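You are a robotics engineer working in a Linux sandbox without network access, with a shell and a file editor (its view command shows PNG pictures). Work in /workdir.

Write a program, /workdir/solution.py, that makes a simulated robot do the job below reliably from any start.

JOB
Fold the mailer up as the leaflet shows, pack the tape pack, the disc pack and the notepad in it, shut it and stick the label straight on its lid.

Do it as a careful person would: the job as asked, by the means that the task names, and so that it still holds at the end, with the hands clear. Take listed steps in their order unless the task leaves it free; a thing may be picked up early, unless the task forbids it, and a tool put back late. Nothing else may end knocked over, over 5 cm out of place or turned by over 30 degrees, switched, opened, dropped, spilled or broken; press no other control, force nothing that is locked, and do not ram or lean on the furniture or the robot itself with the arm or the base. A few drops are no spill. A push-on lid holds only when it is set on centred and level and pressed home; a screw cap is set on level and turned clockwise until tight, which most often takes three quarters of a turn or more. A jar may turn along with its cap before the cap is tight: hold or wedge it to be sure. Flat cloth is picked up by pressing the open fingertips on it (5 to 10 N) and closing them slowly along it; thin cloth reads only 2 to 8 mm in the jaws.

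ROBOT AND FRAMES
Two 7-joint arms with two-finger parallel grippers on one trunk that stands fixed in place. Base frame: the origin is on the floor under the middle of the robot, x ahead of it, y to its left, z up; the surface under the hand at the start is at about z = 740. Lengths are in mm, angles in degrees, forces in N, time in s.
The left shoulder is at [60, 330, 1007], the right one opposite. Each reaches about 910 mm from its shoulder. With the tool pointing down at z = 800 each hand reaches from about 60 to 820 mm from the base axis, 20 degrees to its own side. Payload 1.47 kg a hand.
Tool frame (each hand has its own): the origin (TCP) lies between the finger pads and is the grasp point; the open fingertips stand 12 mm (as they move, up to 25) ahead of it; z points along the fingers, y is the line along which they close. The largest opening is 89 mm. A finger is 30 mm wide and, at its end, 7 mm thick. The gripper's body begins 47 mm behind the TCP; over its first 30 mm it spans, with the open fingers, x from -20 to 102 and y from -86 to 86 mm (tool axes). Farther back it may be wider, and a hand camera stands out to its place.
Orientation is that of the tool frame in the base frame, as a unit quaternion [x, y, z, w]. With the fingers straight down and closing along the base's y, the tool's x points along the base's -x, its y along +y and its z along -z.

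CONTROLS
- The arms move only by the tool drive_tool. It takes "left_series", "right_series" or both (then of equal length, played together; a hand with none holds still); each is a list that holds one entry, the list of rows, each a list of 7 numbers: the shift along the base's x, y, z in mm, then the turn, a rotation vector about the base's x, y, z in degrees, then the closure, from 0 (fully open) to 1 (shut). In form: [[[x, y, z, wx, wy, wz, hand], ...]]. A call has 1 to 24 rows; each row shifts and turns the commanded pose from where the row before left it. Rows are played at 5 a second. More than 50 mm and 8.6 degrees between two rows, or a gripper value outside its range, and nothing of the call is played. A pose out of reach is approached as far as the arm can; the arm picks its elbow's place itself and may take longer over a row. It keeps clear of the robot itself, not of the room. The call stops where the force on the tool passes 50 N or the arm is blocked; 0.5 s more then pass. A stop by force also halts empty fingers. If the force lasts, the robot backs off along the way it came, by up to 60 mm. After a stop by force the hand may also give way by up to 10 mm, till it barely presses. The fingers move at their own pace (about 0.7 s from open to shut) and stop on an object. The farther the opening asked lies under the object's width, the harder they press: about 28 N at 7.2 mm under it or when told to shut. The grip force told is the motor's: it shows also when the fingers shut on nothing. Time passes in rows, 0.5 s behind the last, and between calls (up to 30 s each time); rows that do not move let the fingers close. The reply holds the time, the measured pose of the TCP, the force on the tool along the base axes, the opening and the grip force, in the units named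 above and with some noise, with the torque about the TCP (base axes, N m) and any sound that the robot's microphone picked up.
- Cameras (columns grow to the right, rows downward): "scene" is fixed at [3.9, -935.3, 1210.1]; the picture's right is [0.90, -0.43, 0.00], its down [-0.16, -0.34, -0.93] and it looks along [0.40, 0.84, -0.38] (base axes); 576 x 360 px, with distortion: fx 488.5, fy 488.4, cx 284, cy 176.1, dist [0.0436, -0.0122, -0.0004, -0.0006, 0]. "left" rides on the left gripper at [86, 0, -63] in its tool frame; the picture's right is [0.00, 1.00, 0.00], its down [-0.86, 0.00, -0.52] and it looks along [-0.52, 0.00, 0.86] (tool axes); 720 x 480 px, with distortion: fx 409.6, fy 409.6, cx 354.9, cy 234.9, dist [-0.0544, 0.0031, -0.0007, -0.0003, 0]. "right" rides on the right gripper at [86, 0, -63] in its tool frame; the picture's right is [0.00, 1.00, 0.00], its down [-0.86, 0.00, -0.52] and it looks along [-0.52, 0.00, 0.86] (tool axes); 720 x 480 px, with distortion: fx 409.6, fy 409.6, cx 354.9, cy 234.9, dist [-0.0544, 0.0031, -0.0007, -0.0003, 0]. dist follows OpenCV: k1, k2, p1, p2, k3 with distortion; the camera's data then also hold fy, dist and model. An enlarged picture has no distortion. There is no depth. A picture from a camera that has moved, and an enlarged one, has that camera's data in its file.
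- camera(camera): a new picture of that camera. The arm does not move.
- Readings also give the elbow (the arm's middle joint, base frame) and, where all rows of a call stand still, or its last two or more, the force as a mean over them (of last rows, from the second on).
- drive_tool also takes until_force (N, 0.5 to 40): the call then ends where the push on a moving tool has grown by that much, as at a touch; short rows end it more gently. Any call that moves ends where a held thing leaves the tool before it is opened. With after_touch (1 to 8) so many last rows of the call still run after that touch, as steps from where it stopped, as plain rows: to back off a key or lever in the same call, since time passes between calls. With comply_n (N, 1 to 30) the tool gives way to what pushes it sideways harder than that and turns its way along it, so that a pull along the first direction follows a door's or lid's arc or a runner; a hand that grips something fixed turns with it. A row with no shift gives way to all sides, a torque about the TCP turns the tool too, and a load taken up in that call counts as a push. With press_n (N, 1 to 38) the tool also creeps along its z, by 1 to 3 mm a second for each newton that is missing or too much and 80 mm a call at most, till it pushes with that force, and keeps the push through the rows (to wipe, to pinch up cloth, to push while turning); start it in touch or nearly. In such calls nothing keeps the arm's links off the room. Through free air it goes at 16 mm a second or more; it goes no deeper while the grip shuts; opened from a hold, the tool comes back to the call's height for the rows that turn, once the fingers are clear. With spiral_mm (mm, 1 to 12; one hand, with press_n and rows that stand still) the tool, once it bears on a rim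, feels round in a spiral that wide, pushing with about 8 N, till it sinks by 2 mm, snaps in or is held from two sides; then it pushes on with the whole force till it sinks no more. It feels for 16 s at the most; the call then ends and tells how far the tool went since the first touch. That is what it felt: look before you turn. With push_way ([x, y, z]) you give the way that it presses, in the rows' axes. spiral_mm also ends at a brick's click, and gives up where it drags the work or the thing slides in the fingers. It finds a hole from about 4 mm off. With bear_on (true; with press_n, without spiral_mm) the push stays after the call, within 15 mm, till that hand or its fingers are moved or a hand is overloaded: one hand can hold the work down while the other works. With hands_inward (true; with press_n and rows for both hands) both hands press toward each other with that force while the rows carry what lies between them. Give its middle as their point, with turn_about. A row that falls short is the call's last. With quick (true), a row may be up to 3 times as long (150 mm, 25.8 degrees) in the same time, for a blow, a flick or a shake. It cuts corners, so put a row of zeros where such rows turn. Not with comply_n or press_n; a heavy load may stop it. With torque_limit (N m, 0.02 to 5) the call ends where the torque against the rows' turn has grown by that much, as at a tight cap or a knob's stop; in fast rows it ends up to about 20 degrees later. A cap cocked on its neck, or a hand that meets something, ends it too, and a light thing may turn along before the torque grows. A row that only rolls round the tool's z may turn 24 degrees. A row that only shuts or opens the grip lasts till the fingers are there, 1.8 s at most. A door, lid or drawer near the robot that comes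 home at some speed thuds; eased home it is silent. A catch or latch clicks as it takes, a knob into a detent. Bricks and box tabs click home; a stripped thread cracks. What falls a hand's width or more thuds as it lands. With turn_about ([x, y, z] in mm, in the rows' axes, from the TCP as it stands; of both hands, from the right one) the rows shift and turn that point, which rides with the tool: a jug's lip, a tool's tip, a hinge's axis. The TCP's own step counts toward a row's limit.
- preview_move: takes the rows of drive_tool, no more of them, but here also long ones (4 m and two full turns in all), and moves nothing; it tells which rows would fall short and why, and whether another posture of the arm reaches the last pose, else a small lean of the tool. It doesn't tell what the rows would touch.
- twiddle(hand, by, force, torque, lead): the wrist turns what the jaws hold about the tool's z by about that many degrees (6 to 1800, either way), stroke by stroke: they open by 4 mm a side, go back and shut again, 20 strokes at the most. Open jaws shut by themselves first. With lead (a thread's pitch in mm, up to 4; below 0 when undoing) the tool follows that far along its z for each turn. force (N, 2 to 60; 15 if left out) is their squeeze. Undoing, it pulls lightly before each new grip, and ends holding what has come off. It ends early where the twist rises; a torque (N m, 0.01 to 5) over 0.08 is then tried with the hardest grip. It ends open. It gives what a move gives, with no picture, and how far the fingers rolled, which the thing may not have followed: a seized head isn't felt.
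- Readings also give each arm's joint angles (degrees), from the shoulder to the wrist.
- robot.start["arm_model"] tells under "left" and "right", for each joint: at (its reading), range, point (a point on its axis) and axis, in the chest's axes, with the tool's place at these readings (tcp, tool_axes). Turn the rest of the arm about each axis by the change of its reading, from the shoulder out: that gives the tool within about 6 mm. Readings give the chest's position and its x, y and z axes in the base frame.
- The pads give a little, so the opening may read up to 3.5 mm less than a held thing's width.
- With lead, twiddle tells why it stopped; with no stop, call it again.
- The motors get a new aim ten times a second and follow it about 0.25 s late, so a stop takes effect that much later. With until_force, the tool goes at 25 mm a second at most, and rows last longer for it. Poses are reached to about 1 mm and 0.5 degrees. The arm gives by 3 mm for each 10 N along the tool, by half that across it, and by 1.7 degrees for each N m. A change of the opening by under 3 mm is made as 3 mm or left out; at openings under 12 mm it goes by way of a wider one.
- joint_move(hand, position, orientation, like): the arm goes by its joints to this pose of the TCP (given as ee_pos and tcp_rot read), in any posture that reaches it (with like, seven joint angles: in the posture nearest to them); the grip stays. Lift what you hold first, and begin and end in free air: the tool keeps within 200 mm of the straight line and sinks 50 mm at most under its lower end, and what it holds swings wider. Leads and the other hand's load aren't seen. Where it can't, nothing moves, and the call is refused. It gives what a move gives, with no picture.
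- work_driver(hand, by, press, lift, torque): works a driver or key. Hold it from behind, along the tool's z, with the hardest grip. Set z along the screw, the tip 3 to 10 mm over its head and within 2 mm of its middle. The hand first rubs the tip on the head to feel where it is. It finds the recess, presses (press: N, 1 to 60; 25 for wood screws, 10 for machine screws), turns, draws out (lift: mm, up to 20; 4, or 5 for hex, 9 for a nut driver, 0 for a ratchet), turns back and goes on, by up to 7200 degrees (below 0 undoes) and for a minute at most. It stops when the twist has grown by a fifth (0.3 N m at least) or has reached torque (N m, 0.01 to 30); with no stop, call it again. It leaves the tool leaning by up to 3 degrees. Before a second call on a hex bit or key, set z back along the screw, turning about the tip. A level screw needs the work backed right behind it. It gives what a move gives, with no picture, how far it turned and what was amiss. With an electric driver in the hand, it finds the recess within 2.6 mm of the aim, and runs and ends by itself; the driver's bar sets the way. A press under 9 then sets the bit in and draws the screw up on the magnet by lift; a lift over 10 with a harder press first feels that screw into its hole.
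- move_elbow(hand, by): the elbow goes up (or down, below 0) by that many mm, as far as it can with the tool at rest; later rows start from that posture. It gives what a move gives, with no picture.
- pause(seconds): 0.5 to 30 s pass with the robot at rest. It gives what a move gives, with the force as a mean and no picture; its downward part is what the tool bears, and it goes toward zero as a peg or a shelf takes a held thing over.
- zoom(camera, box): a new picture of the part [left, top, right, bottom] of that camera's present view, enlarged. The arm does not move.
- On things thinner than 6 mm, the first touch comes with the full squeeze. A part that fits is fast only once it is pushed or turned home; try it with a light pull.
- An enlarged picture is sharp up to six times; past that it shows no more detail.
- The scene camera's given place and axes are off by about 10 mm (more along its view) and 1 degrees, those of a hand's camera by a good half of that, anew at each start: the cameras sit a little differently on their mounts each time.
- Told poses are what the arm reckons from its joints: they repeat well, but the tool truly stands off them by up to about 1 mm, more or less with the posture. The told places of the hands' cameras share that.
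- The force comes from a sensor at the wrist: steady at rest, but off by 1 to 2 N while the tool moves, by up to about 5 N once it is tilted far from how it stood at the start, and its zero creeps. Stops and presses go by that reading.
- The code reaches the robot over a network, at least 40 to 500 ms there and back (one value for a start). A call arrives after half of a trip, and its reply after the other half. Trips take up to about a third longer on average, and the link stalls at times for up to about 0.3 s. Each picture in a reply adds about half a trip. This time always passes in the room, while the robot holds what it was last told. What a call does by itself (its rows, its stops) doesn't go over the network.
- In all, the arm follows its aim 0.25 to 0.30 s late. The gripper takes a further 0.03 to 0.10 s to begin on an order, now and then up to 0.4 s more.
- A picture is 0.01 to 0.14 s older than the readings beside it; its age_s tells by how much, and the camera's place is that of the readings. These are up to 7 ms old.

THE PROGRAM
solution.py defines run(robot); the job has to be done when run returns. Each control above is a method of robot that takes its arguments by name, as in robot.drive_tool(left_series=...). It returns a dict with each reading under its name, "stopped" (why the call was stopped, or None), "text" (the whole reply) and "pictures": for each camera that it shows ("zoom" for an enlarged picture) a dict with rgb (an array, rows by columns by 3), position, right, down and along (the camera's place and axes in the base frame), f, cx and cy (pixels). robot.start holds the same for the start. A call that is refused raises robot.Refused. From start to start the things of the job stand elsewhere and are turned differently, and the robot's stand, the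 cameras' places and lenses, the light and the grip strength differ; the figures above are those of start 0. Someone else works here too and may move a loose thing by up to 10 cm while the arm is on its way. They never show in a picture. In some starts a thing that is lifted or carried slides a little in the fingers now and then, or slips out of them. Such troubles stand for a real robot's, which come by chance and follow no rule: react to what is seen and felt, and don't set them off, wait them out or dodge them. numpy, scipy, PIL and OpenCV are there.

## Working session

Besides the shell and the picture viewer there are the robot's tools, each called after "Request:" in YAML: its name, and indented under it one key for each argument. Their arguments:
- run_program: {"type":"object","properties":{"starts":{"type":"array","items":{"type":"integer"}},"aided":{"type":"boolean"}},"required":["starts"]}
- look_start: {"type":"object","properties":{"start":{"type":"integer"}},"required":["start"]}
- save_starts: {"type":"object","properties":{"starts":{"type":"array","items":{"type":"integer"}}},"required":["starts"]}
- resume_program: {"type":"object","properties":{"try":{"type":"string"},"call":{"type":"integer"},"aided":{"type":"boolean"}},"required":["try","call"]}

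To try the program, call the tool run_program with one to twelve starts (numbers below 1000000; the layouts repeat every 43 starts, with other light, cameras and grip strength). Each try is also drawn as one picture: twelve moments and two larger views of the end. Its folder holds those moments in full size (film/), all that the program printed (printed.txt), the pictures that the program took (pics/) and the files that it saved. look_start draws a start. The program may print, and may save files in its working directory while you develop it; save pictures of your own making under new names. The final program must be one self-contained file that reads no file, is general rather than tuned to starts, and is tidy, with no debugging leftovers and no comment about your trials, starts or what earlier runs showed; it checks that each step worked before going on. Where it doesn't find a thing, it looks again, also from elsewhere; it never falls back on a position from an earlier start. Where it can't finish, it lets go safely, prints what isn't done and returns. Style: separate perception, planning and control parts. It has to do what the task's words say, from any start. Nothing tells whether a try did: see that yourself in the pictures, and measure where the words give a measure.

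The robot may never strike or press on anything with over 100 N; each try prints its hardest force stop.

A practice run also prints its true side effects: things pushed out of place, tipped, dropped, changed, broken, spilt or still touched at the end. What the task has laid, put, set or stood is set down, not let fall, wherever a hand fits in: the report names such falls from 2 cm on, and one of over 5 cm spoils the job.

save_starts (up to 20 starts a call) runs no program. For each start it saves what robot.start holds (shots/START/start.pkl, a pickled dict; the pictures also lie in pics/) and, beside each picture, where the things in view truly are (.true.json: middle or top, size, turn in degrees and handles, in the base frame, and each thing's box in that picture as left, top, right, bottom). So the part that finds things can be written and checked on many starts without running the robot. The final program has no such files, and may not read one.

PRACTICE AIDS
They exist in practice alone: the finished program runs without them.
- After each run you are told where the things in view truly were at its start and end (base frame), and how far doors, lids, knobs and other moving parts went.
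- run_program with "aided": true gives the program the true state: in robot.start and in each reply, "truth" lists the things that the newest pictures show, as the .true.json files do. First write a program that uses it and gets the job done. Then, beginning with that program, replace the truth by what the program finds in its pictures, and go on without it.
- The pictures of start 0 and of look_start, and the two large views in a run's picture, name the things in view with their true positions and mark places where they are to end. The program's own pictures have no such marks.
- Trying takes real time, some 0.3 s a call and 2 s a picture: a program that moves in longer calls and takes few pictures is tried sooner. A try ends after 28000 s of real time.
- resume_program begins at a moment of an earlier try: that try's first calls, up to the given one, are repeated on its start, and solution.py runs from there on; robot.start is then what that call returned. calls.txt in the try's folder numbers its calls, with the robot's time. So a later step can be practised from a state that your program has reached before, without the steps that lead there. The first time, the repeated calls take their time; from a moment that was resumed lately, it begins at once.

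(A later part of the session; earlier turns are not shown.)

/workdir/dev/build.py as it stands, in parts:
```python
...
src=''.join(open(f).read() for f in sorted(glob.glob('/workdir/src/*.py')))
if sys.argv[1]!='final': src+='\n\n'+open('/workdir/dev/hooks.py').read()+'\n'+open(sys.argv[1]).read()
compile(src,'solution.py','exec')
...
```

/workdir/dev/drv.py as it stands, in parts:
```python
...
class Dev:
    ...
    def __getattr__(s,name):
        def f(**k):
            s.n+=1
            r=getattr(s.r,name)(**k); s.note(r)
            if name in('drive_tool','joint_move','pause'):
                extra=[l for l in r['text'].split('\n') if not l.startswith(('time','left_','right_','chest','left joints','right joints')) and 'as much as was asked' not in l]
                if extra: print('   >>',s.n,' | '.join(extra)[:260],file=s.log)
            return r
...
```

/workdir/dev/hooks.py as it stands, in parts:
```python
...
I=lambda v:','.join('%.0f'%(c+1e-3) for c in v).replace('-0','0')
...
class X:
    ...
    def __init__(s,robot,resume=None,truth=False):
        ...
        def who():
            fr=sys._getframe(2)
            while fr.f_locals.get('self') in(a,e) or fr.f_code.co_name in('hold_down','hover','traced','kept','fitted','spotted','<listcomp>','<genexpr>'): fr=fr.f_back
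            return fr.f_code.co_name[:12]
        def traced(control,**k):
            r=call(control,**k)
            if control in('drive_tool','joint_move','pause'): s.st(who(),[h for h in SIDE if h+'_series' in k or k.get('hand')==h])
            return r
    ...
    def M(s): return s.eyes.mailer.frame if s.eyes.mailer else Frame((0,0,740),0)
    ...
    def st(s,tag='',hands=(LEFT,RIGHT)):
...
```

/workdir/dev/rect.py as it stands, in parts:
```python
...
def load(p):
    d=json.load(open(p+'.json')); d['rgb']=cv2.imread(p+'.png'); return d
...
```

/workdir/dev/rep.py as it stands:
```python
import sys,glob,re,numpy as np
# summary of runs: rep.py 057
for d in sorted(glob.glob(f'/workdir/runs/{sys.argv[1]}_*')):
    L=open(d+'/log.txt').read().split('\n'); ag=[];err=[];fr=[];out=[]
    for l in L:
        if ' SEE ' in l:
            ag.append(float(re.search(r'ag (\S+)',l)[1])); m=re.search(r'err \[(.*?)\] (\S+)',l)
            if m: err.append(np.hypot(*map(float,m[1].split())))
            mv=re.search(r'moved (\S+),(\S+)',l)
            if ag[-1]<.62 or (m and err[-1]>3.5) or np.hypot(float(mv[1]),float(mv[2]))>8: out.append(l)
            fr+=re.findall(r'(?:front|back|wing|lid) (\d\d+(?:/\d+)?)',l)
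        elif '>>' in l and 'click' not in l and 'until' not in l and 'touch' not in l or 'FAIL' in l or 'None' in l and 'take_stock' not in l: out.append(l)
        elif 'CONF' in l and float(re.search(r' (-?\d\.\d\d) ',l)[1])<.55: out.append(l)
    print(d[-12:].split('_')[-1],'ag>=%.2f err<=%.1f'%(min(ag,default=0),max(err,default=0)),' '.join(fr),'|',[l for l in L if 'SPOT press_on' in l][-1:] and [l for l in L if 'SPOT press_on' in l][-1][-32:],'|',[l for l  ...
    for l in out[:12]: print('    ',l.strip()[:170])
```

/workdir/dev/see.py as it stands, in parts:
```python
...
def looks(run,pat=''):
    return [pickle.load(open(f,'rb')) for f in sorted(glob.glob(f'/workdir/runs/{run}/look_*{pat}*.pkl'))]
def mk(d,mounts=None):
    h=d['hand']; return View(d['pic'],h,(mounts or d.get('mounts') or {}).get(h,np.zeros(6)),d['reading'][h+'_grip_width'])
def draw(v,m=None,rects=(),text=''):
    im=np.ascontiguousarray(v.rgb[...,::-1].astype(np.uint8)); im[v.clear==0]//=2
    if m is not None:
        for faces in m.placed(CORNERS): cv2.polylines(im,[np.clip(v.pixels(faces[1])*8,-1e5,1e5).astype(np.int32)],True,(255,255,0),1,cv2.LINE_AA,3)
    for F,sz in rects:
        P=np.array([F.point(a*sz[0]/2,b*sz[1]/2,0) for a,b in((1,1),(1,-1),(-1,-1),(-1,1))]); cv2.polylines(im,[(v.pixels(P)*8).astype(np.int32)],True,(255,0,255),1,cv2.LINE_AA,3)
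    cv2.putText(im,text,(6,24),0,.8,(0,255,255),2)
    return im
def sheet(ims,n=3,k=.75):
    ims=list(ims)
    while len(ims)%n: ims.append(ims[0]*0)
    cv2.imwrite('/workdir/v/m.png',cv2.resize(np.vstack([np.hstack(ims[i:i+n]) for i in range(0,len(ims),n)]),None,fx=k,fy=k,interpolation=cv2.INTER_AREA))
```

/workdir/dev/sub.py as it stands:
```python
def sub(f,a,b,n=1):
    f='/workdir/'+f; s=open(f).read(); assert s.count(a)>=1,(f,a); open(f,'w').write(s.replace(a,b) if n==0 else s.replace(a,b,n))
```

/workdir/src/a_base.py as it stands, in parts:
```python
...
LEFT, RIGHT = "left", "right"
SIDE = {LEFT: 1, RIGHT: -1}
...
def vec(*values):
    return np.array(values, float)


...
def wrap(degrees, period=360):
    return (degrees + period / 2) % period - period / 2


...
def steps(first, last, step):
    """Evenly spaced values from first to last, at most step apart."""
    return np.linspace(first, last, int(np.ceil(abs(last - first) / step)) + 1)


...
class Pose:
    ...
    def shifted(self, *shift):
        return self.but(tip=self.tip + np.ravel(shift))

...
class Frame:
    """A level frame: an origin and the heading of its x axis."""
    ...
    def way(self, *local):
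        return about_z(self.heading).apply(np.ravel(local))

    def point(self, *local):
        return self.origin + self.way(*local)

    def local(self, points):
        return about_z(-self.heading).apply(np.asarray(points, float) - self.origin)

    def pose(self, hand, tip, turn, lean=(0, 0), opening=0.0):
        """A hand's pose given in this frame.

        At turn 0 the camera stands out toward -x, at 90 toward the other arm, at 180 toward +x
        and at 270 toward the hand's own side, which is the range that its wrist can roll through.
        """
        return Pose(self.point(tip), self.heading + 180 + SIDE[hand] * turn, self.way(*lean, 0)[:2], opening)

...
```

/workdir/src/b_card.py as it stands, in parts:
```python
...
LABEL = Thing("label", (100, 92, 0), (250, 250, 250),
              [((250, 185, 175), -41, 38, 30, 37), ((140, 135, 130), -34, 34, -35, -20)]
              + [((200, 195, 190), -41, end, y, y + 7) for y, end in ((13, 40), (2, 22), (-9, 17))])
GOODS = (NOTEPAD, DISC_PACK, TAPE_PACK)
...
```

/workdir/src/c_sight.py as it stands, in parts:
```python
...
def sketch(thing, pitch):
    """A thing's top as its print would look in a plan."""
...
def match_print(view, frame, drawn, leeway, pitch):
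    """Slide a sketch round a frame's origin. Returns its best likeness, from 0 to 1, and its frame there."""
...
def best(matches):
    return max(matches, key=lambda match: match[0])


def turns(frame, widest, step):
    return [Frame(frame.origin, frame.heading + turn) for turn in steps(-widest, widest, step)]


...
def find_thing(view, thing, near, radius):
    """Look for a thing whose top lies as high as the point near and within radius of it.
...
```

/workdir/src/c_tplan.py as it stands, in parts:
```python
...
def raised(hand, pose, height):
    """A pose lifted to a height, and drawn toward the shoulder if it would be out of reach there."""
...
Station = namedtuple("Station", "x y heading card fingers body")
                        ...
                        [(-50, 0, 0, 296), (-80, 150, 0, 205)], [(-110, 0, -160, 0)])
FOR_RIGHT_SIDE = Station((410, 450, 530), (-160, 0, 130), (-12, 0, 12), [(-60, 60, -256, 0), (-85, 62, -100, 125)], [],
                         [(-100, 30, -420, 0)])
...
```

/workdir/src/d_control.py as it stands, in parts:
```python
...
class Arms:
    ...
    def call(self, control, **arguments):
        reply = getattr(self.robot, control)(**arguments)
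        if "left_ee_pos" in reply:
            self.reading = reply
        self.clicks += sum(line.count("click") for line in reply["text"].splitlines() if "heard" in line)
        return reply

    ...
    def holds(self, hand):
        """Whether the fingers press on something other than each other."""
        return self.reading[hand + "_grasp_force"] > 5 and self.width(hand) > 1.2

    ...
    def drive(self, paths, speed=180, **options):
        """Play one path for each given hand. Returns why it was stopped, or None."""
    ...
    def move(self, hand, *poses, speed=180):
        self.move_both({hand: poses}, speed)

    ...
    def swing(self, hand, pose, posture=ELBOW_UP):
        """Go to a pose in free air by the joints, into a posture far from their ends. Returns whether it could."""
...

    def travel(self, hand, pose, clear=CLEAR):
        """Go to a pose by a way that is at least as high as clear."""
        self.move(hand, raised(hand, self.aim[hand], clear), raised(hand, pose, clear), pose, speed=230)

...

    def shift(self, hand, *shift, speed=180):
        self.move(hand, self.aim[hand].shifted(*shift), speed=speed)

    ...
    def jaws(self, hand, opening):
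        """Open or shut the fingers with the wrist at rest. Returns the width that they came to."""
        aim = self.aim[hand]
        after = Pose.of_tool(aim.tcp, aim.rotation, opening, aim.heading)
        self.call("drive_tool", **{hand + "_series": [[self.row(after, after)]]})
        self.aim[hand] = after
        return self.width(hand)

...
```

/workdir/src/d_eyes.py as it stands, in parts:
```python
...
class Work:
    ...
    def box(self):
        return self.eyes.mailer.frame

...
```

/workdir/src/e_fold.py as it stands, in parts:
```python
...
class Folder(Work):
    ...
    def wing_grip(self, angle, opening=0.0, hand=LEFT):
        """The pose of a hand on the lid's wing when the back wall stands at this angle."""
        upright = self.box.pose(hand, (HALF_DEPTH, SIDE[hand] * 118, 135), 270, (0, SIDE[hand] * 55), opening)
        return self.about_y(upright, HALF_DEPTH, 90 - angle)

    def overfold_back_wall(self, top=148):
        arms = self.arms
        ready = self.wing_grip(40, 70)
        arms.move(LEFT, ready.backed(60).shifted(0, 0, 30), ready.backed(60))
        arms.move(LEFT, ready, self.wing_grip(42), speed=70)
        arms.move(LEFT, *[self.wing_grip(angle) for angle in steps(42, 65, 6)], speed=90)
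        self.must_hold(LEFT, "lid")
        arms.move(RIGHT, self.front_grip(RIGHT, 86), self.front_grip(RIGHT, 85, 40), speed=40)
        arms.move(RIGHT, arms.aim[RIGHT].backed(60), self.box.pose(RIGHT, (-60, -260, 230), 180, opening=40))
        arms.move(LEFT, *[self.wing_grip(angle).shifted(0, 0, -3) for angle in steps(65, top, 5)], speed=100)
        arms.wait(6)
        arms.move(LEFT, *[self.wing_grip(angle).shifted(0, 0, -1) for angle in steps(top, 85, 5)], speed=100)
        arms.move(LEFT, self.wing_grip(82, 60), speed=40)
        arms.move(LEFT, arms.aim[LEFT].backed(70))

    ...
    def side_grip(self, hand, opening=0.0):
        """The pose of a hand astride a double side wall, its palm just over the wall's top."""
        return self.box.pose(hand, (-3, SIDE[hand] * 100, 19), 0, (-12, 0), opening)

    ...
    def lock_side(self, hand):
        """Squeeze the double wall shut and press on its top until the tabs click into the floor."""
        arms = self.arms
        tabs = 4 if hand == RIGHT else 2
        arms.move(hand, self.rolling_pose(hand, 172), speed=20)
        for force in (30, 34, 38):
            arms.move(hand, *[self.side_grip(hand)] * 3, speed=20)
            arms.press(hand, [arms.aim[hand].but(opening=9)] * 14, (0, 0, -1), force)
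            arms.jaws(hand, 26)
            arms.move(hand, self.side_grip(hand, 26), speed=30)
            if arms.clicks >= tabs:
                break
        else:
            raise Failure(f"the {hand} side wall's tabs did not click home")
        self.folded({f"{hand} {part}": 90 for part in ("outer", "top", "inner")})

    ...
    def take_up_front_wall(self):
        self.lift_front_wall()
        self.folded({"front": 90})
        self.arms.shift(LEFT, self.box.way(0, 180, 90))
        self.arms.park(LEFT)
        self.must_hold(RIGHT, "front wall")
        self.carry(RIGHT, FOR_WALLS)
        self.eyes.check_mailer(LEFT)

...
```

```bash
cd /workdir
python3 dev/rep.py 057; python3 - <<'E'
import pickle,glob,numpy as np
np.set_printoptions(precision=0,suppress=True,linewidth=200)
for f in sorted(glob.glob('/workdir/runs/057_start44/look_*'))[-1:]+sorted(glob.glob('/workdir/runs/057_start65/look_*'))[-1:]:
    d=pickle.load(open(f,'rb')); print(f[-26:],d['reading']['left_joint angles'],d['reading']['left_elbow'])
E
tail -7 runs/057_start44/log.txt | cut -c1-140; sed -n '/== fold_right_side/,/lock_side/p' runs/057_start79/log.txt | cut -c1-140
```

```text
start44 ag>=0.82 err<=1.9  | [] | ['CK 1 51 t 122.3 box 432,-116 -1']
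     >> 68 the left forearm leant on something, up to 27 N | stops so far: 1 | stopped in row 18 (left hand): the arm was blocked (forearm on something outside); the commanded
     FAILED a move was stopped in row 18 (left hand): the arm was blocked (forearm on something outside); the commanded pose is now the measured one
start45 ag>=0.73 err<=4.4 89/87 81/82 78/75 89/87 74/74 75/73 73/71 89/88 91/92 83/90 79/77 118/91 | abel (array([0.6, 1.2]), '-0.5') | ['CK 12 323 t 794.9 box 463,-75 1']
     82 SEE fold_ears ag 0.73 err [-4.4  0.4] 0.1 moved 3,-1 back 78/75 lid -3/-1
     276 CONF label 0.37 [-3.5  1. ]
start58 ag>=0.63 err<=4.4 88/86 81/82 78/78 89/87 75/75 76/74 72/71 90/89 91/91 90/88 80/78 118/92 | bel (array([-2.1, -0.2]), '0.5') | ['CK 12 360 t 829.5 box 465,-130 1']
     >> 16 the left forearm leant on something, up to 22 N | stops so far: 1 | stopped (left hand): the arm was blocked; the commanded pose is now the measured one
     >> 17 the left forearm leant on something, up to 8 N | stops so far: 1
     >> 19 the left forearm leant on something, up to 8 N | stops so far: 1
     >> 21 the left forearm leant on something, up to 10 N | stops so far: 1
     >> 23 the left forearm leant on something, up to 9 N | stops so far: 1
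     >> 25 the left forearm leant on something, up to 12 N | stops so far: 1
     >> 27 the left forearm leant on something, up to 11 N | stops so far: 1
     >> 29 the left forearm leant on something, up to 8 N | stops so far: 1
     >> 31 the left forearm leant on something, up to 16 N | stops so far: 1
     >> 33 the left forearm leant on something, up to 9 N | stops so far: 1
     >> 34 stops so far: 1
     >> 35 stops so far: 1
start59 ag>=0.63 err<=2.9 88/86 81/82 78/76 90/87 74/74 75/73 72/71 89/89 92/91 82/90 83/84 90/91 | bel (array([-0.9, -1.5]), '0.0') | ['CK 12 336 t 773.0 box 483,-53 0']
     196 SPOT lies_inside disc pack None
     >> 277 stopped in row 3 (right hand): the held thing left the tool; the commanded pose is now the measured one
     288 CONF label 0.44 [-4.5  0.5]
start65 ag>=0.97 err<=1.7  | [] | ['CK 0 22 t 46.8 box 568,-62 -32']
     >> 44 left hand out of reach, approached as far as the arm can: row 1 (row 1: the arm is stretched; short by 24.0 mm and 0.0 degrees)
     FAILED a move was out of reach
start79 ag>=0.59 err<=3.2 85/83 83/83 81/80 82/80 90/87 74/74 75/73 73/72 90/89 | [] | ['CK 5 139 t 312.3 box 510,-19 0']
     78 SEE fold_ears ag 0.59 err [-1.3  0.4] 0.3 moved 1,0 back 81/80 lid -1/-1
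     FAILED the right side wall's tabs did not click home
/look_051_take_up_fron.pkl [1.8, 7.3, 42.4, 92.2, -5.0, 82.7, 134.8] [135.0, 292.0, 1292.9]
/look_029_lift_front_w.pkl [4.6, 83.8, 65.0, 38.3, -15.2, 83.6, 44.8] [349.0, 258.9, 1016.9]
64 overfold_bac L(160,119,92)F(0,1,0)w2.9g19 B=43 
65 overfold_bac L(118,118,123)F(1,1,0)w2.9g19 B=64 M(-1,-1,2) -0 t0
66 overfold_bac R(-65,-27,48)F(0,0,0)w40.0g0 B=62 Lid=2 M(-4,-2,2) -0 t1
67 overfold_bac R(-60,-260,230)F(1,0,0)w40.0g0  
   >> 68 the left forearm leant on something, up to 27 N | stops so far: 1 | stopped in row 18 (left hand): the arm was blocked (forearm on 
68 overfold_bac L(-40,117,92)F(1,0,1)w3.3g19 B=135 Lid=5 M(-8,-6,2) -2 t1
FAILED a move was stopped in row 18 (left hand): the arm was blocked (forearm on something outside); the commanded pose is now the measured 
== fold_right_side
140 fold_right_s R(-80,-451,301)F(0,0,1)w49.7g0  M(0,-1,2) -0 t0
141 fold_right_s R(-81,-451,300)F(0,0,1)w49.7g0  
142 carry L(5,95,12)F(5,-6,21)w9.2g27  M(6,-5,4) 1 t1
143 fold_right_s R(9,-114,325)F(0,0,1)w88.7g0  M(2,-3,2) 0 t1
144 SEE fold_right_s ag 0.80 err [-1.8  0.4] 0.2 moved 4,-2 back 90/89 lid 1/1
145 fold_right_s R(102,-590,300)F(0,0,1)w88.7g0 lWT=94 M(-3,2,2) 0 t0
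146 raise_side R(-30,-278,134)F(0,0,0)w0.0g22 lIW=86 
147 raise_side L(-2,102,12)F(1,1,16)w9.2g28  M(-3,2,4) 0 t1
148 raise_side R(-30,-239,14)F(1,-1,2)w0.0g22  M(-4,2,4) 0 t1
149 raise_side L(-10,96,13)F(-2,2,20)w12.4g28  M(-9,-5,2) 1 t1
150 raise_side R(-8,-116,126)F(0,0,0)w0.0g22  M(-9,-6,2) 1 t0
151 roll_side R(-2,-81,71)F(0,0,1)w64.1g0  M(-8,-5,2) 1 t0
152 roll_side R(-3,-94,19)F(0,0,1)w25.9g0 rFE=89 rBE=71 
153 lock_side R(-3,-97,19)F(0,0,0)w18.0g1 rFE=91 M(-8,-6,2) 1 t0
```

```bash
cd /workdir; cat > dev/t2.py <<'E'
exec(open('/workdir/dev/see.py').read())
ims=[cv2.resize(cv2.imread(f),(720,450)) for f in ['/workdir/shots/15/pics/000_scene.png',sorted(glob.glob('/workdir/runs/057_start44/film/*'))[-1],sorted(glob.glob('/workdir/runs/057_start58/film/*'))[1]]]
d=looks('057_start58','peel')[0]; ims.append(cv2.resize(cv2.rotate(d['pic']['rgb'][:,:500,::-1].copy(),cv2.ROTATE_90_CLOCKWISE),(720,450)))
sheet(ims,2,1)
for d in looks('057_start58')[5:8]: print(d['reading']['left_joint angles'],d['reading']['left_elbow'],d['reading']['left_ee_pos'])
E
python3 dev/t2.py; ls runs/057_start58/film; sed -n '/== fold_left_side/,/CK 5/p' runs/057_start79/log.txt | tail -8 | cut -c1-140;  python3 - <<'E'
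import pickle,glob,numpy as np
for f in sorted(glob.glob('/workdir/runs/057_start79/look_*'))[-3:]:
    d=pickle.load(open(f,'rb')); print(f[-26:],d['reading']['left_joint angles'],d['reading']['left_elbow'])
E
```

```text
[-98.3, 69.1, 125.2, 113.9, -54.9, 110.7, -106.5] [63.9, 595.9, 1140.0] [428.3, 469.8, 1053.9]
[-98.3, 69.2, 125.2, 113.9, -54.9, 110.7, -106.5] [63.9, 595.9, 1140.0] [428.3, 469.5, 1053.8]
[-98.3, 69.1, 125.2, 113.9, -54.9, 110.7, -106.5] [63.9, 595.9, 1140.0] [428.3, 469.4, 1053.8]
00_0s.png
01_32s.png
02_80s.png
03_104s.png
04_148s.png
05_191s.png
06_269s.png
07_334s.png
08_469s.png
09_587s.png
10_774s.png
11_830s.png
   >> 134 heard: click, click
134 lock_side L(-1,101,11)F(-10,6,31)w9.5g3 lIW=88 lWT=92 M(-2,2,1) -0 t0
135 lock_side L(-2,102,11)F(-1,0,1)w26.5g0  M(-2,2,2) -0 t0
136 lock_side L(-1,99,12)F(-1,3,14)w26.5g0  M(-2,2,1) -0 t0
137 fold_left_si L(0,101,12)F(-2,6,17)w9.5g28  
138 leave_wing R(65,-117,134)F(0,0,0)w49.7g0  M(-1,1,2) -0 t0
139 leave_wing R(67,-175,175)F(0,0,1)w49.7g0 Lid=0 M(0,0,2) -0 t0
CK 5 139 t 312.3 box 510,-19 0
t79/look_105_fold_ears.pkl [-22.3, 13.1, 56.8, 89.1, -11.1, 83.9, 125.0] [164.0, 325.0, 1285.9]
/look_128_fold_left_si.pkl [-103.4, -25.2, 132.0, 117.5, 23.9, 44.1, -165.2] [134.0, 186.8, 1256.9]
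/look_144_fold_right_s.pkl [-117.5, -2.7, 134.8, 158.6, 2.9, 7.3, -173.0] [117.1, 302.0, 1298.0]
```

View /workdir/v/m.png

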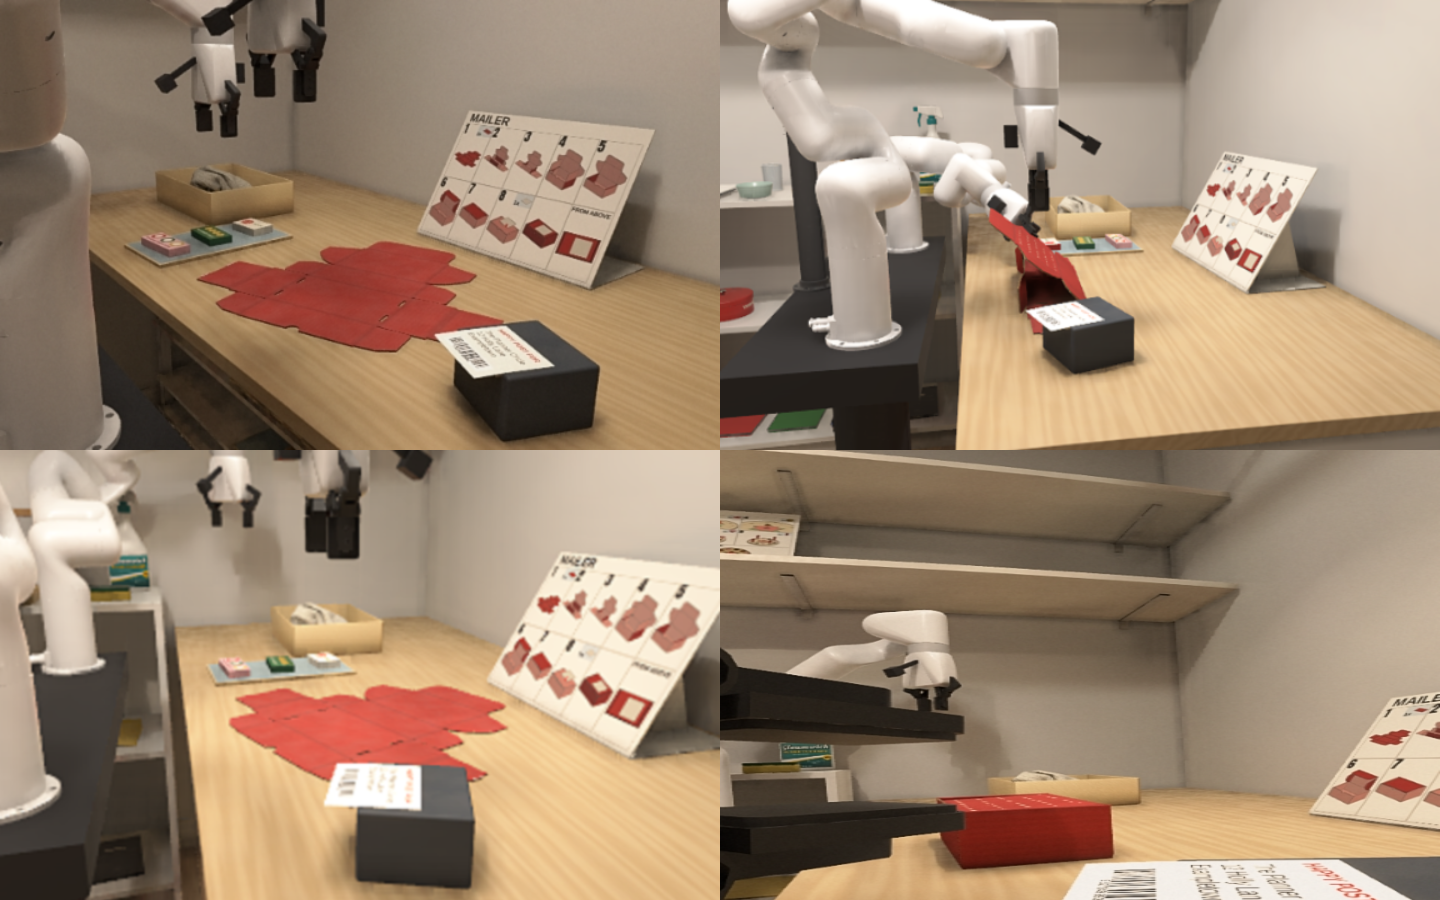

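```bash
cd /workdir; for s in 58 45 59; do sed -n '/== fold_left_side/,/CK 5/p' runs/057_start$s/log.txt | grep -E 'lock_side|fold_left_si L' | cut -c1-110; sed -n '/== fold_right_side/,/CK 6/p' runs/057_start$s/log.txt | grep -E 'carry|raise_side L' | cut -c1-110; done; sed -n '/== fold_left_side/,/CK 5/p' runs/057_start79/log.txt | grep lock_side | head -2; sed -n '/== stand_up/,/65 over/p' runs/057_start44/log.txt | cut -c1-90 | grep ' L('; cat runs/057_start79/calls.txt | sed -n '133,137p'
```

```text
142 lock_side L(-3,97,20)F(0,-1,2)w23.2g14 lWT=86 lIW=80 M(-1,3,2) -2 t0
143 lock_side L(-2,101,20)F(-2,1,5)w11.5g14 lOW=90 lWT=69 lIW=109 M(0,1,2) -2 t0
144 lock_side L(-2,100,10)F(-7,11,29)w10.8g3 F=88 lWT=94 lIW=86 M(0,0,1) -2 t0
145 lock_side L(-2,101,10)F(1,1,1)w26.0g0  M(0,0,2) -2 t0
146 lock_side L(1,100,12)F(3,4,14)w26.0g0  M(1,0,1) -2 t0
147 fold_left_si L(0,100,12)F(3,4,14)w10.0g23  M(0,0,1) -2 t0
152 carry L(-1,93,12)F(1,-4,18)w9.2g22  M(2,-7,2) 1 t0
157 raise_side L(-3,102,12)F(1,1,27)w9.2g22  M(-2,2,17) 0 t9
159 raise_side L(-4,100,11)F(0,2,21)w9.2g23 rIW=5 rOW=12 rWT=6 M(-3,0,2) -1 t0
170 carry L(-5,103,11)F(-1,5,17)w9.5g23  M(-6,3,2) -1 t0
135 lock_side L(-3,96,20)F(1,-3,2)w22.8g13 lWT=85 lIW=82 M(-2,2,2) -1 t0
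136 lock_side L(-3,102,21)F(-1,1,6)w9.4g22 lOW=90 lWT=71 lIW=109 M(-1,1,1) -1 t0
137 lock_side L(-2,100,10)F(-12,7,30)w10.5g5 lWT=91 lIW=88 
138 lock_side L(-2,101,11)F(0,0,0)w25.9g0  M(0,1,2) -1 t0
139 lock_side L(0,99,11)F(2,2,13)w25.9g0  M(0,1,1) -1 t0
140 fold_left_si L(-1,101,12)F(0,5,15)w10.1g28  
145 carry L(-1,92,12)F(0,-6,15)w9.1g28  M(2,-8,4) 0 t1
150 raise_side L(-3,102,13)F(1,-4,14)w9.1g28  M(0,2,19) -0 t10
152 raise_side L(-3,102,12)F(1,0,14)w9.1g28 rIW=4 rWT=5 M(0,2,4) -0 t1
164 carry L(-3,103,12)F(1,4,15)w9.4g28  M(-1,3,2) 0 t0
133 lock_side L(-3,96,20)F(0,-2,2)w23.7g12 lWT=87 lIW=79 M(-1,3,2) -1 t0
134 lock_side L(-2,101,21)F(-1,-1,4)w9.7g19 lOW=90 lWT=71 lIW=109 M(0,1,1) -0 t0
135 lock_side L(-2,99,10)F(-11,6,32)w10.3g3 lWT=93 lIW=87 M(1,0,2) -1 t0
136 lock_side L(-2,100,10)F(0,0,0)w25.5g0  M(1,1,2) -0 t0
137 lock_side L(0,99,11)F(1,1,14)w25.5g0  M(1,1,2) -1 t0
138 fold_left_si L(-1,101,11)F(-6,4,17)w9.7g22  
143 carry L(-1,94,11)F(2,-5,15)w9.7g22  M(3,-7,4) 1 t1
148 raise_side L(-2,102,12)F(1,-3,16)w9.7g23  M(2,2,19) 1 t10
150 raise_side L(-2,102,11)F(2,0,14)w9.2g22 rIW=4 rWT=5 M(2,1,4) 1 t1
161 carry L(-2,105,11)F(0,5,16)w9.7g22  M(0,5,2) 0 t0
132 lock_side L(-2,97,20)F(0,-2,2)w20.9g11 lIW=89 lWT=80 M(-2,3,2) -0 t0
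133 lock_side L(-2,102,21)F(-3,1,7)w9.5g23 lOW=90 lIW=109 lWT=71 M(-2,3,1) -0 t0
52 break_back_c L(111,41,19)F(0,0,0)w0.0g18  M(-1,-1,2) 1 t0
53 break_back_c L(112,40,11)F(0,0,1)w0.0g18  
54 break_back_c L(112,40,10)F(-1,3,14)w0.0g18  
57 break_back_c L(117,40,29)F(0,0,0)w0.0g17  M(30,-1,55) 1 t60
58 break_back_c L(121,240,168)F(0,0,0)w0.0g18  M(31,-2,55) -0 t60
63 overfold_bac L(191,167,109)F(0,0,0)w70.0g0  
64 overfold_bac L(160,119,92)F(0,1,0)w2.9g19 B=43 
65 overfold_bac L(118,118,123)F(1,1,0)w2.9g19 B=64 M(-1,-1,2) -0 t0
133 302.4 s drive_tool
134 305.8 s drive_tool
135 307.7 s drive_tool
136 308.7 s drive_tool
137 310.1 s drive_tool
```

```bash
cd /workdir
python3 - <<'E'
exec(open('dev/sub.py').read())
s=open('src/d_control.py').read()
a=s.index('    def travel('); b=s.index('    def shift(')
s=s[:a]+'''    def untwist(self, hand):
        """Undo the twist that the shoulder gathers as the arm works, which in the end would swing the elbow out."""
        if abs(self.reading[hand + "_joint angles"][2]) > 45 and self.aim[hand].tip[2] > self.CLEAR - 5:
            self.swing(hand, self.aim[hand])

    def travel(self, hand, pose, clear=CLEAR):
        """Go to a pose by a way that is at least as high as clear."""
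        for end in (self.aim[hand], pose):
            self.move(hand, raised(hand, end, clear), speed=230)
            self.untwist(hand)
        if pose.tip[2] < clear:
            self.move(hand, pose, speed=230)

    def park(self, hand):
        turn = np.clip(SIDE[hand] * (self.aim[hand].heading - 180), 45, 225)
        self.travel(hand, Frame((450, SIDE[hand] * 420, self.CLEAR), 0).pose(hand, (0, 0, 0), turn, opening=self.aim[hand].opening))

    def raise_elbow(self, hand):
        self.call("move_elbow", hand=hand, by=200)

'''+s[b:]
open('src/d_control.py','w').write(s)
sub('src/e_fold.py','''            arms.jaws(hand, 26)
            arms.move(hand, self.side_grip(hand, 26), speed=30)
''','''            arms.jaws(hand, 26)
            arms.shift(hand, 0, 0, force * arms.GIVE + 6, speed=50)
            arms.move(hand, self.side_grip(hand, 26), speed=30)
''')
sub('src/e_fold.py','''        self.arms.shift(LEFT, self.box.way(0, 180, 90))
''','''        self.arms.drive({LEFT: [self.box.pose(LEFT, (42, 160, 110), 225, (-15, 30))]})
''')
sub('src/e_fold.py','''        arms.move(LEFT, *[self.wing_grip(angle).shifted(0, 0, -3) for angle in steps(65, top, 5)], speed=100)
''','''        for first, last in ((65, 100), (100, 125), (125, top)):
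            arms.raise_elbow(LEFT)
            arms.move(LEFT, *[self.wing_grip(angle).shifted(0, 0, -3) for angle in steps(first, last, 5)], speed=100)
''')
sub('src/c_tplan.py','FOR_RIGHT_SIDE = Station((410, 450, 530), (-160, 0, 130), (-12, 0, 12)','FOR_RIGHT_SIDE = Station((470, 490, 540), (-160, -20, 130), (-8, 0, 12)')
sub('dev/hooks.py',"if control in('drive_tool','joint_move','pause'): s.st(who(),","if control in('drive_tool','joint_move','pause','move_elbow'): s.st(who()+{'joint_move':'*','move_elbow':'^'}.get(control,''),")
sub('dev/hooks.py',"""g{a.reading[h+'_grasp_force']:.0f}\"""","""g{a.reading[h+'_grasp_force']:.0f} E({I(a.reading[h+'_elbow'])})J({I(a.reading[h+'_joint angles'])})\"""")
sub('dev/drv.py',"if name in('drive_tool','joint_move','pause'):","if name in('drive_tool','joint_move','pause','move_elbow'):")
E
cat > dev/t2.py <<'E'
exec(open('/workdir/dev/see.py').read())
for run in ('057_start45','057_start58','057_start59','056_start28'):
    d=looks(run,'peel')[0]; v=mk(d); t=d['T']['label']; F=Frame(t['centre'],t['yaw'])
    s,f=match_print(v,F,sketch(LABEL,1.5),12,1.5); print(run,'%.2f'%s,F.local(f.origin)[:2],'off',['%.2f'%match_print(v,Frame(F.point(*o),F.heading),sketch(LABEL,1.5),12,1.5)[0] for o in ((35,0,0),(-35,0,0),(0,35,0),(0,-35,0))],'after %.2f'%match_print(mk(looks(run,'peel')[1]),F,sketch(LABEL,1.5),12,1.5)[0])
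ims=[draw(mk(d),text=d['tag']) for d in looks('057_start59','19[0-9]_lies')+looks('057_start59','_lay')+looks('057_start45','_lay')]
sheet(ims,3,.55)
E
python3 dev/t2.py; grep -A4 '^196' runs/057_start59/log.txt | cut -c1-120; sed -n '/^276/,/^278/p' runs/057_start59/log.txt | cut -c1-110
```

```text
057_start45 0.37 [-4.5  1.5] off ['-0.00', '0.13', '-0.00', '0.10'] after -0.00
057_start58 0.58 [-10.5   1.5] off ['-0.00', '0.26', '-0.00', '0.09'] after -0.00
057_start59 0.44 [-6.  0.] off ['-0.00', '0.15', '-0.00', '0.07'] after -0.00
056_start28 0.70 [-3.  -1.5] off ['0.00', '0.09', '-0.00', '0.12'] after -0.00
196 SPOT lies_inside disc pack None
197 pick L(-101,286,176)F(0,1,0)w76.8g0  
198 pick L(-108,305,169)F(0,0,0)w74.1g0  
199 SPOT pick disc pack (array([-1.3, -0.5]), '-0.5')
200 pick L(-75,342,64)F(0,0,0)w74.1g0  
276 shut R(-40,1,72)F(-2,0,10)w69.9g2 Lid=91 T=88 
   >> 277 stopped in row 3 (right hand): the held thing left the tool; the commanded pose is now the measured 
277 shut R(-40,-1,85)F(-1,1,1)w68.8g0  
278 shut R(-40,1,112)F(0,0,1)w68.8g0  
```

View /workdir/v/m.png

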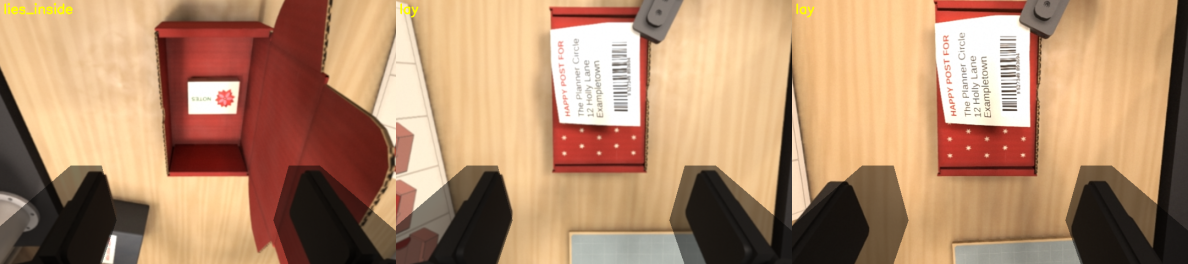

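```bash
cd /workdir; sed -n '/^183/,/^196/p' runs/057_start59/log.txt | cut -c1-110; grep -hE 'CONF|SPOT pick' runs/057_start{45,58}/log.txt | cut -c1-70 | tr '\n' ';'; grep -h 'SPOT pick' runs/057_start59/log.txt | tr '\n' ';'; python3 - <<'E'
import pickle,glob
for f in sorted(glob.glob('/workdir/runs/057_start59/look_1[89]*')):
    d=pickle.load(open(f,'rb')); t=d['T']['disc pack']; print(f[-22:],t['centre'],t['yaw'],t.get('tilt'))
E
```

```text
183 SPOT lies_inside notepad (array([-0.3, -0.2]), '0.5')
184 pick L(-99,290,176)F(0,0,0)w76.8g0  
185 pick L(-106,310,168)F(0,0,0)w74.1g0  
186 SPOT pick disc pack (array([-1.1, -2.4]), '0.5')
187 pick L(-108,306,63)F(0,0,0)w74.1g0  
188 CONF disc pack 0.90 [-1.5  0. ]
189 pick L(-103,307,22)F(2,0,7)w75.9g3  
190 pick L(-105,307,21)F(1,0,4)w49.7g2  
191 pick L(-107,308,43)F(0,0,0)w46.7g0  
192 pack_thing L(-107,308,43)F(0,0,0)w61.6g0  
193 pack_thing L(-107,308,137)F(0,0,0)w61.6g0  
194 lies_inside L(-29,84,247)F(0,0,0)w86.0g0  
195 lies_inside L(-19,54,254)F(0,0,0)w88.8g0  
196 SPOT lies_inside disc pack None
172 SPOT pick notepad (array([ 1.3, -1.2]), '0.5');174 CONF notepad 0.68 [0. 0.];189 SPOT pick disc pack (array([1.4, 1. ]), '1.0');191 CONF disc pack 0.88 [2.5 0. ];205 SPOT pick tape pack (array([ 1.2, -0. ]), '0.5');207 CONF tape pack 0.74 [0.  0.5];276 CONF label 0.37 [-3.5  1. ];178 SPOT pick notepad (array([-0.1,  0. ]), '0.0');180 CONF notepad -0.02 [ 1.2 -1.9];188 SPOT pick notepad None;190 SPOT pick notepad (array([ 0.5, -0.7]), '0.5');192 CONF notepad 0.76 [-1.5 -0.9];207 SPOT pick disc pack None;209 SPOT pick disc pack None;211 SPOT pick disc pack (array([-1.8, -1.6]), '0.0');213 SPOT pick disc pack (array([0.4, 0.2]), '0.0');215 CONF disc pack 0.89 [-0.5 -0.5];229 SPOT pick tape pack (array([0.3, 0.8]), '0.0');231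 CONF tape pack 0.75 [ 0.  -0.5];241 SPOT pick tape pack (array([0.3, 1.3]), '-0.5');243 CONF tape pack 0.74 [ 0.  -0.5];313 CONF label 0.42 [-5.4  1.8];169 SPOT pick notepad (array([-1. , -1.3]), '0.5');186 SPOT pick disc pack (array([-1.1, -2.4]), '0.5');199 SPOT pick disc pack (array([-1.3, -0.5]), '-0.5');216 SPOT pick tape pack (array([-1.1, -0.5]), '0.5');ok_183_lies_inside.pkl [382.0, 254.0, 756.0] -94.0 0
rt59/look_186_pick.pkl [382.0, 254.0, 756.0] -94.0 0
rt59/look_188_pick.pkl [382.0, 254.0, 756.0] -94.0 0
ok_196_lies_inside.pkl [414.0, 288.0, 756.0] -94.0 0
rt59/look_199_pick.pkl [414.0, 288.0, 756.0] -94.0 0
```

```bash
cd /workdir; sed -n '/^204/,/^241/p' runs/057_start58/log.txt | cut -c1-90 | grep -vE '^2(1[6-9]|2[0-6]) '; cat > dev/t2.py <<'E'
exec(open('/workdir/dev/see.py').read())
L=looks('057_start58','pick')
for d in L: print([(list(map(int,d['T'][n]['centre'][:2])),int(d['T'][n]['yaw'])) for n in('notepad','disc pack','tape pack')])
sheet([draw(mk(d),text=str(i)) for i,d in enumerate(L) if i in(1,2,5,6,7,12)],3,.55)
E
python3 dev/t2.py | uniq
```

```text
204 SPOT lies_inside notepad (array([-1.8, -2.3]), '0.5')
   >> 205 stops so far: 1
205 pick L(-60,412,300)F(0,1,0)w88.8g0  
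   >> 206 stops so far: 1
206 pick L(-64,458,300)F(0,1,0)w88.8g0  
207 SPOT pick disc pack None
   >> 208 stops so far: 1
208 pick L(95,456,299)F(0,1,0)w88.8g0  
209 SPOT pick disc pack None
   >> 210 stops so far: 1
210 pick L(-67,247,299)F(0,1,0)w88.8g0  
211 SPOT pick disc pack (array([-1.8, -1.6]), '0.0')
   >> 212 stops so far: 1
212 pick L(23,318,169)F(0,1,0)w73.5g0  
213 SPOT pick disc pack (array([0.4, 0.2]), '0.0')
   >> 214 stops so far: 1
214 pick L(24,319,64)F(0,1,0)w73.5g0  
215 CONF disc pack 0.89 [-0.5 -0.5]
   >> 216 stops so far: 1
   >> 217 stops so far: 1
   >> 218 stops so far: 1
   >> 219 stops so far: 1
   >> 220 stops so far: 1
   >> 221 stops so far: 1
   >> 222 stops so far: 1
   >> 223 stops so far: 1
   >> 224 stops so far: 1
   >> 225 stops so far: 1
   >> 226 stops so far: 1
227 SPOT lies_inside disc pack (array([-1.8, -1.8]), '0.5')
   >> 228 stops so far: 1
228 pick L(-76,314,168)F(0,1,0)w69.2g0  
229 SPOT pick tape pack (array([0.3, 0.8]), '0.0')
   >> 230 stops so far: 1
230 pick L(-75,316,64)F(0,1,0)w69.2g0  
231 CONF tape pack 0.75 [ 0.  -0.5]
   >> 232 stops so far: 1
232 pick L(-75,316,18)F(0,1,0)w69.2g0  
   >> 233 stops so far: 1
233 pick L(-75,316,18)F(0,1,1)w44.8g4  
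   >> 234 stops so far: 1
234 pick L(-76,316,43)F(0,1,0)w44.8g4  
   >> 235 stops so far: 1
235 pack_thing L(-76,316,43)F(0,1,0)w57.2g0  
   >> 236 stops so far: 1
236 pack_thing L(-76,316,135)F(0,1,0)w57.2g0  
   >> 237 stops so far: 1
237 lies_inside L(-20,54,255)F(0,1,0)w87.5g0  
   >> 238 stops so far: 1
238 lies_inside L(-20,54,254)F(0,1,0)w87.5g0  
239 SPOT lies_inside tape pack None
   >> 240 stops so far: 1
240 pick L(-76,316,167)F(0,1,0)w68.5g0  
241 SPOT pick tape pack (array([0.3, 1.3]), '-0.5')
[([590, 193], -82), ([490, 188], -91), ([390, 183], -84)]
[([579, 165], -83), ([490, 188], -91), ([390, 183], -84)]
[([470, -132], -180), ([490, 188], -91), ([390, 183], -84)]
[([470, -132], -180), ([471, -132], -180), ([390, 183], -84)]
[([470, -132], -180), ([471, -132], -180), ([390, 183], -82)]
```

View /workdir/v/m.png

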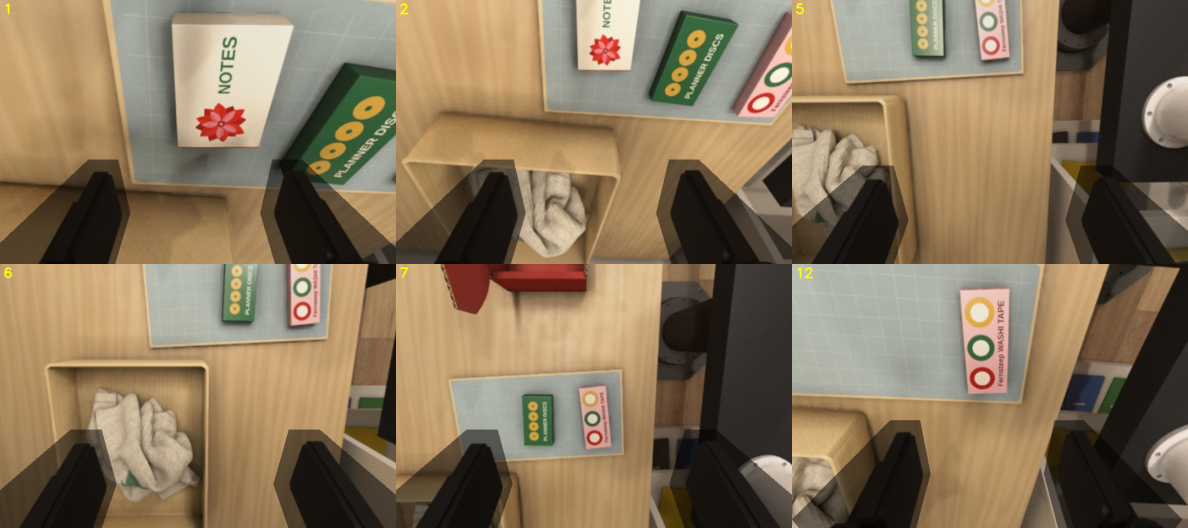

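```bash
cd /workdir
grep -hE ' put ' runs/057_start{45,58,59}/log.txt | grep -oE 'w[0-9.]+g[1-9][0-9]*' | tr '\n' ' '; cat > dev/t2.py <<'E'
exec(open('/workdir/dev/see.py').read())
for run in ('057_start45','057_start58','057_start59'):
    d=looks(run,'_lay')[0]; v=mk(d); m=d['mailer'][2]['frame'][2]; M=Frame(m['origin'],m['heading']); G=Frame(M.point(0,-20,75),M.heading); t=d['T']['label']
    e=looks(run,'press_on')[0]['T']['label']
    print(run,'truth',G.local(t['centre']),t['yaw']+90-G.heading,'end',G.local(e['centre']),e['yaw']+90-G.heading)
    for h in (35,45,55,65):
        s,f=find_thing(v,LABEL,G.point(0,0,h),40); s2,f2=best(match_print(v,F,sketch(LABEL,1.5),40,1.5) for F in turns(Frame(G.point(0,0,h),G.heading-90),24,1.5))
        print('  ',h,'%.2f'%s,G.local(f.origin)[:2],'%.1f'%wrap(f.heading+90-G.heading),'| %.2f'%s2,G.local(f2.origin)[:2],'%.1f'%wrap(f2.heading+90-G.heading))
for run in ('057_start58','057_start45','057_start59','057_start79','057_start44'):
    L=looks(run,'take_stock'); mo=looks(run,'lift')[0]['mounts']; t0=time.time()
    print(run,[' '.join('%.2f'%find_thing(mk(L[i],mo),th,vec(480,300,748+th.size[2]),330)[0] for i in (0,1,3,4)) for th in GOODS],'%.0fs'%(time.time()-t0))
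E
python3 dev/t2.py
```

```text
w52.1g16 w52.1g16 w52.1g17 w49.7g7 w49.7g7 w49.7g7 w44.4g7 w44.4g7 w44.4g6 w44.4g7 w52.0g17 w52.0g18 w52.0g18 w49.5g5 w49.5g6 w49.5g6 w44.5g6 w44.5g6 w44.5g6 w44.5g6 w52.0g21 w52.0g21 w52.0g20 w49.7g7 w49.7g6 w49.7g6 w44.9g6 w44.9g5 w44.9g6 w44.9g6 057_start45 truth [ 6.   6.2 54. ] 4.419031916933791 end [-0.1 -0.7 -1. ] 1.4190319169337906
   35 0.40 [ 8. -2.] 8.4 | 0.49 [7.2 3.6] 4.5
   45 0.37 [5.5 1.3] 6.4 | 0.41 [7.3 3.4] 3.0
   55 0.24 [5.7 5.1] -0.1 | 0.26 [9. 6.] 0.0
   65 0.07 [12.4 56.1] -50.1 | 0.22 [-15.2   5.6] 1.5
057_start58 truth [ 6.2  3.9 55. ] 3.5523676935544706 end [ 0. -5. -1.] 0.5523676935544706
   35 0.48 [ 7.3 -5.2] 7.6 | 0.56 [7.4 2.1] 4.5
   45 0.50 [ 5.1 -0.7] 4.6 | 0.50 [5.9 1.8] 3.0
   55 0.35 [5.8 4.4] -0.4 | 0.35 [7.3 3.4] 3.0
   65 0.17 [-20.3   3.5] -0.9 | 0.27 [-16.6   4.1] 1.5
057_start59 truth [ 9.6  6.2 55. ] 4.500057576200484 end [ 3.5 -0.8 -1. ] 1.5000575762004835
   35 0.40 [ 8.8 -4.9] 7.5 | 0.57 [8.9 2.2] 4.5
   45 0.50 [7.  0.1] 5.0 | 0.50 [7.4 2.1] 4.5
   55 0.33 [7.3 2.7] 1.5 | 0.33 [8.8 3.5] 3.0
   65 0.12 [-11.2   4.1] -4.5 | 0.24 [-15.1   4.1] 1.5
057_start58 ['0.97 0.96 0.15 0.08', '0.47 0.95 0.04 0.94', '0.94 0.94 0.07 0.16'] 8s
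057_start45 ['0.93 0.06 0.12 0.13', '0.95 0.05 0.06 0.95', '0.94 0.04 0.05 0.55'] 8s
057_start59 ['0.94 0.07 0.13 0.17', '0.94 0.07 0.07 0.93', '0.95 0.06 0.06 0.94'] 8s
057_start79 ['0.96 0.08 0.10 0.15', '0.96 0.06 0.14 0.95', '0.20 0.04 0.06 0.81'] 8s
057_start44 ['0.96 0.31 0.10 0.96', '0.82 0.16 0.04 0.58', '0.95 0.14 0.05 0.14'] 8s
```

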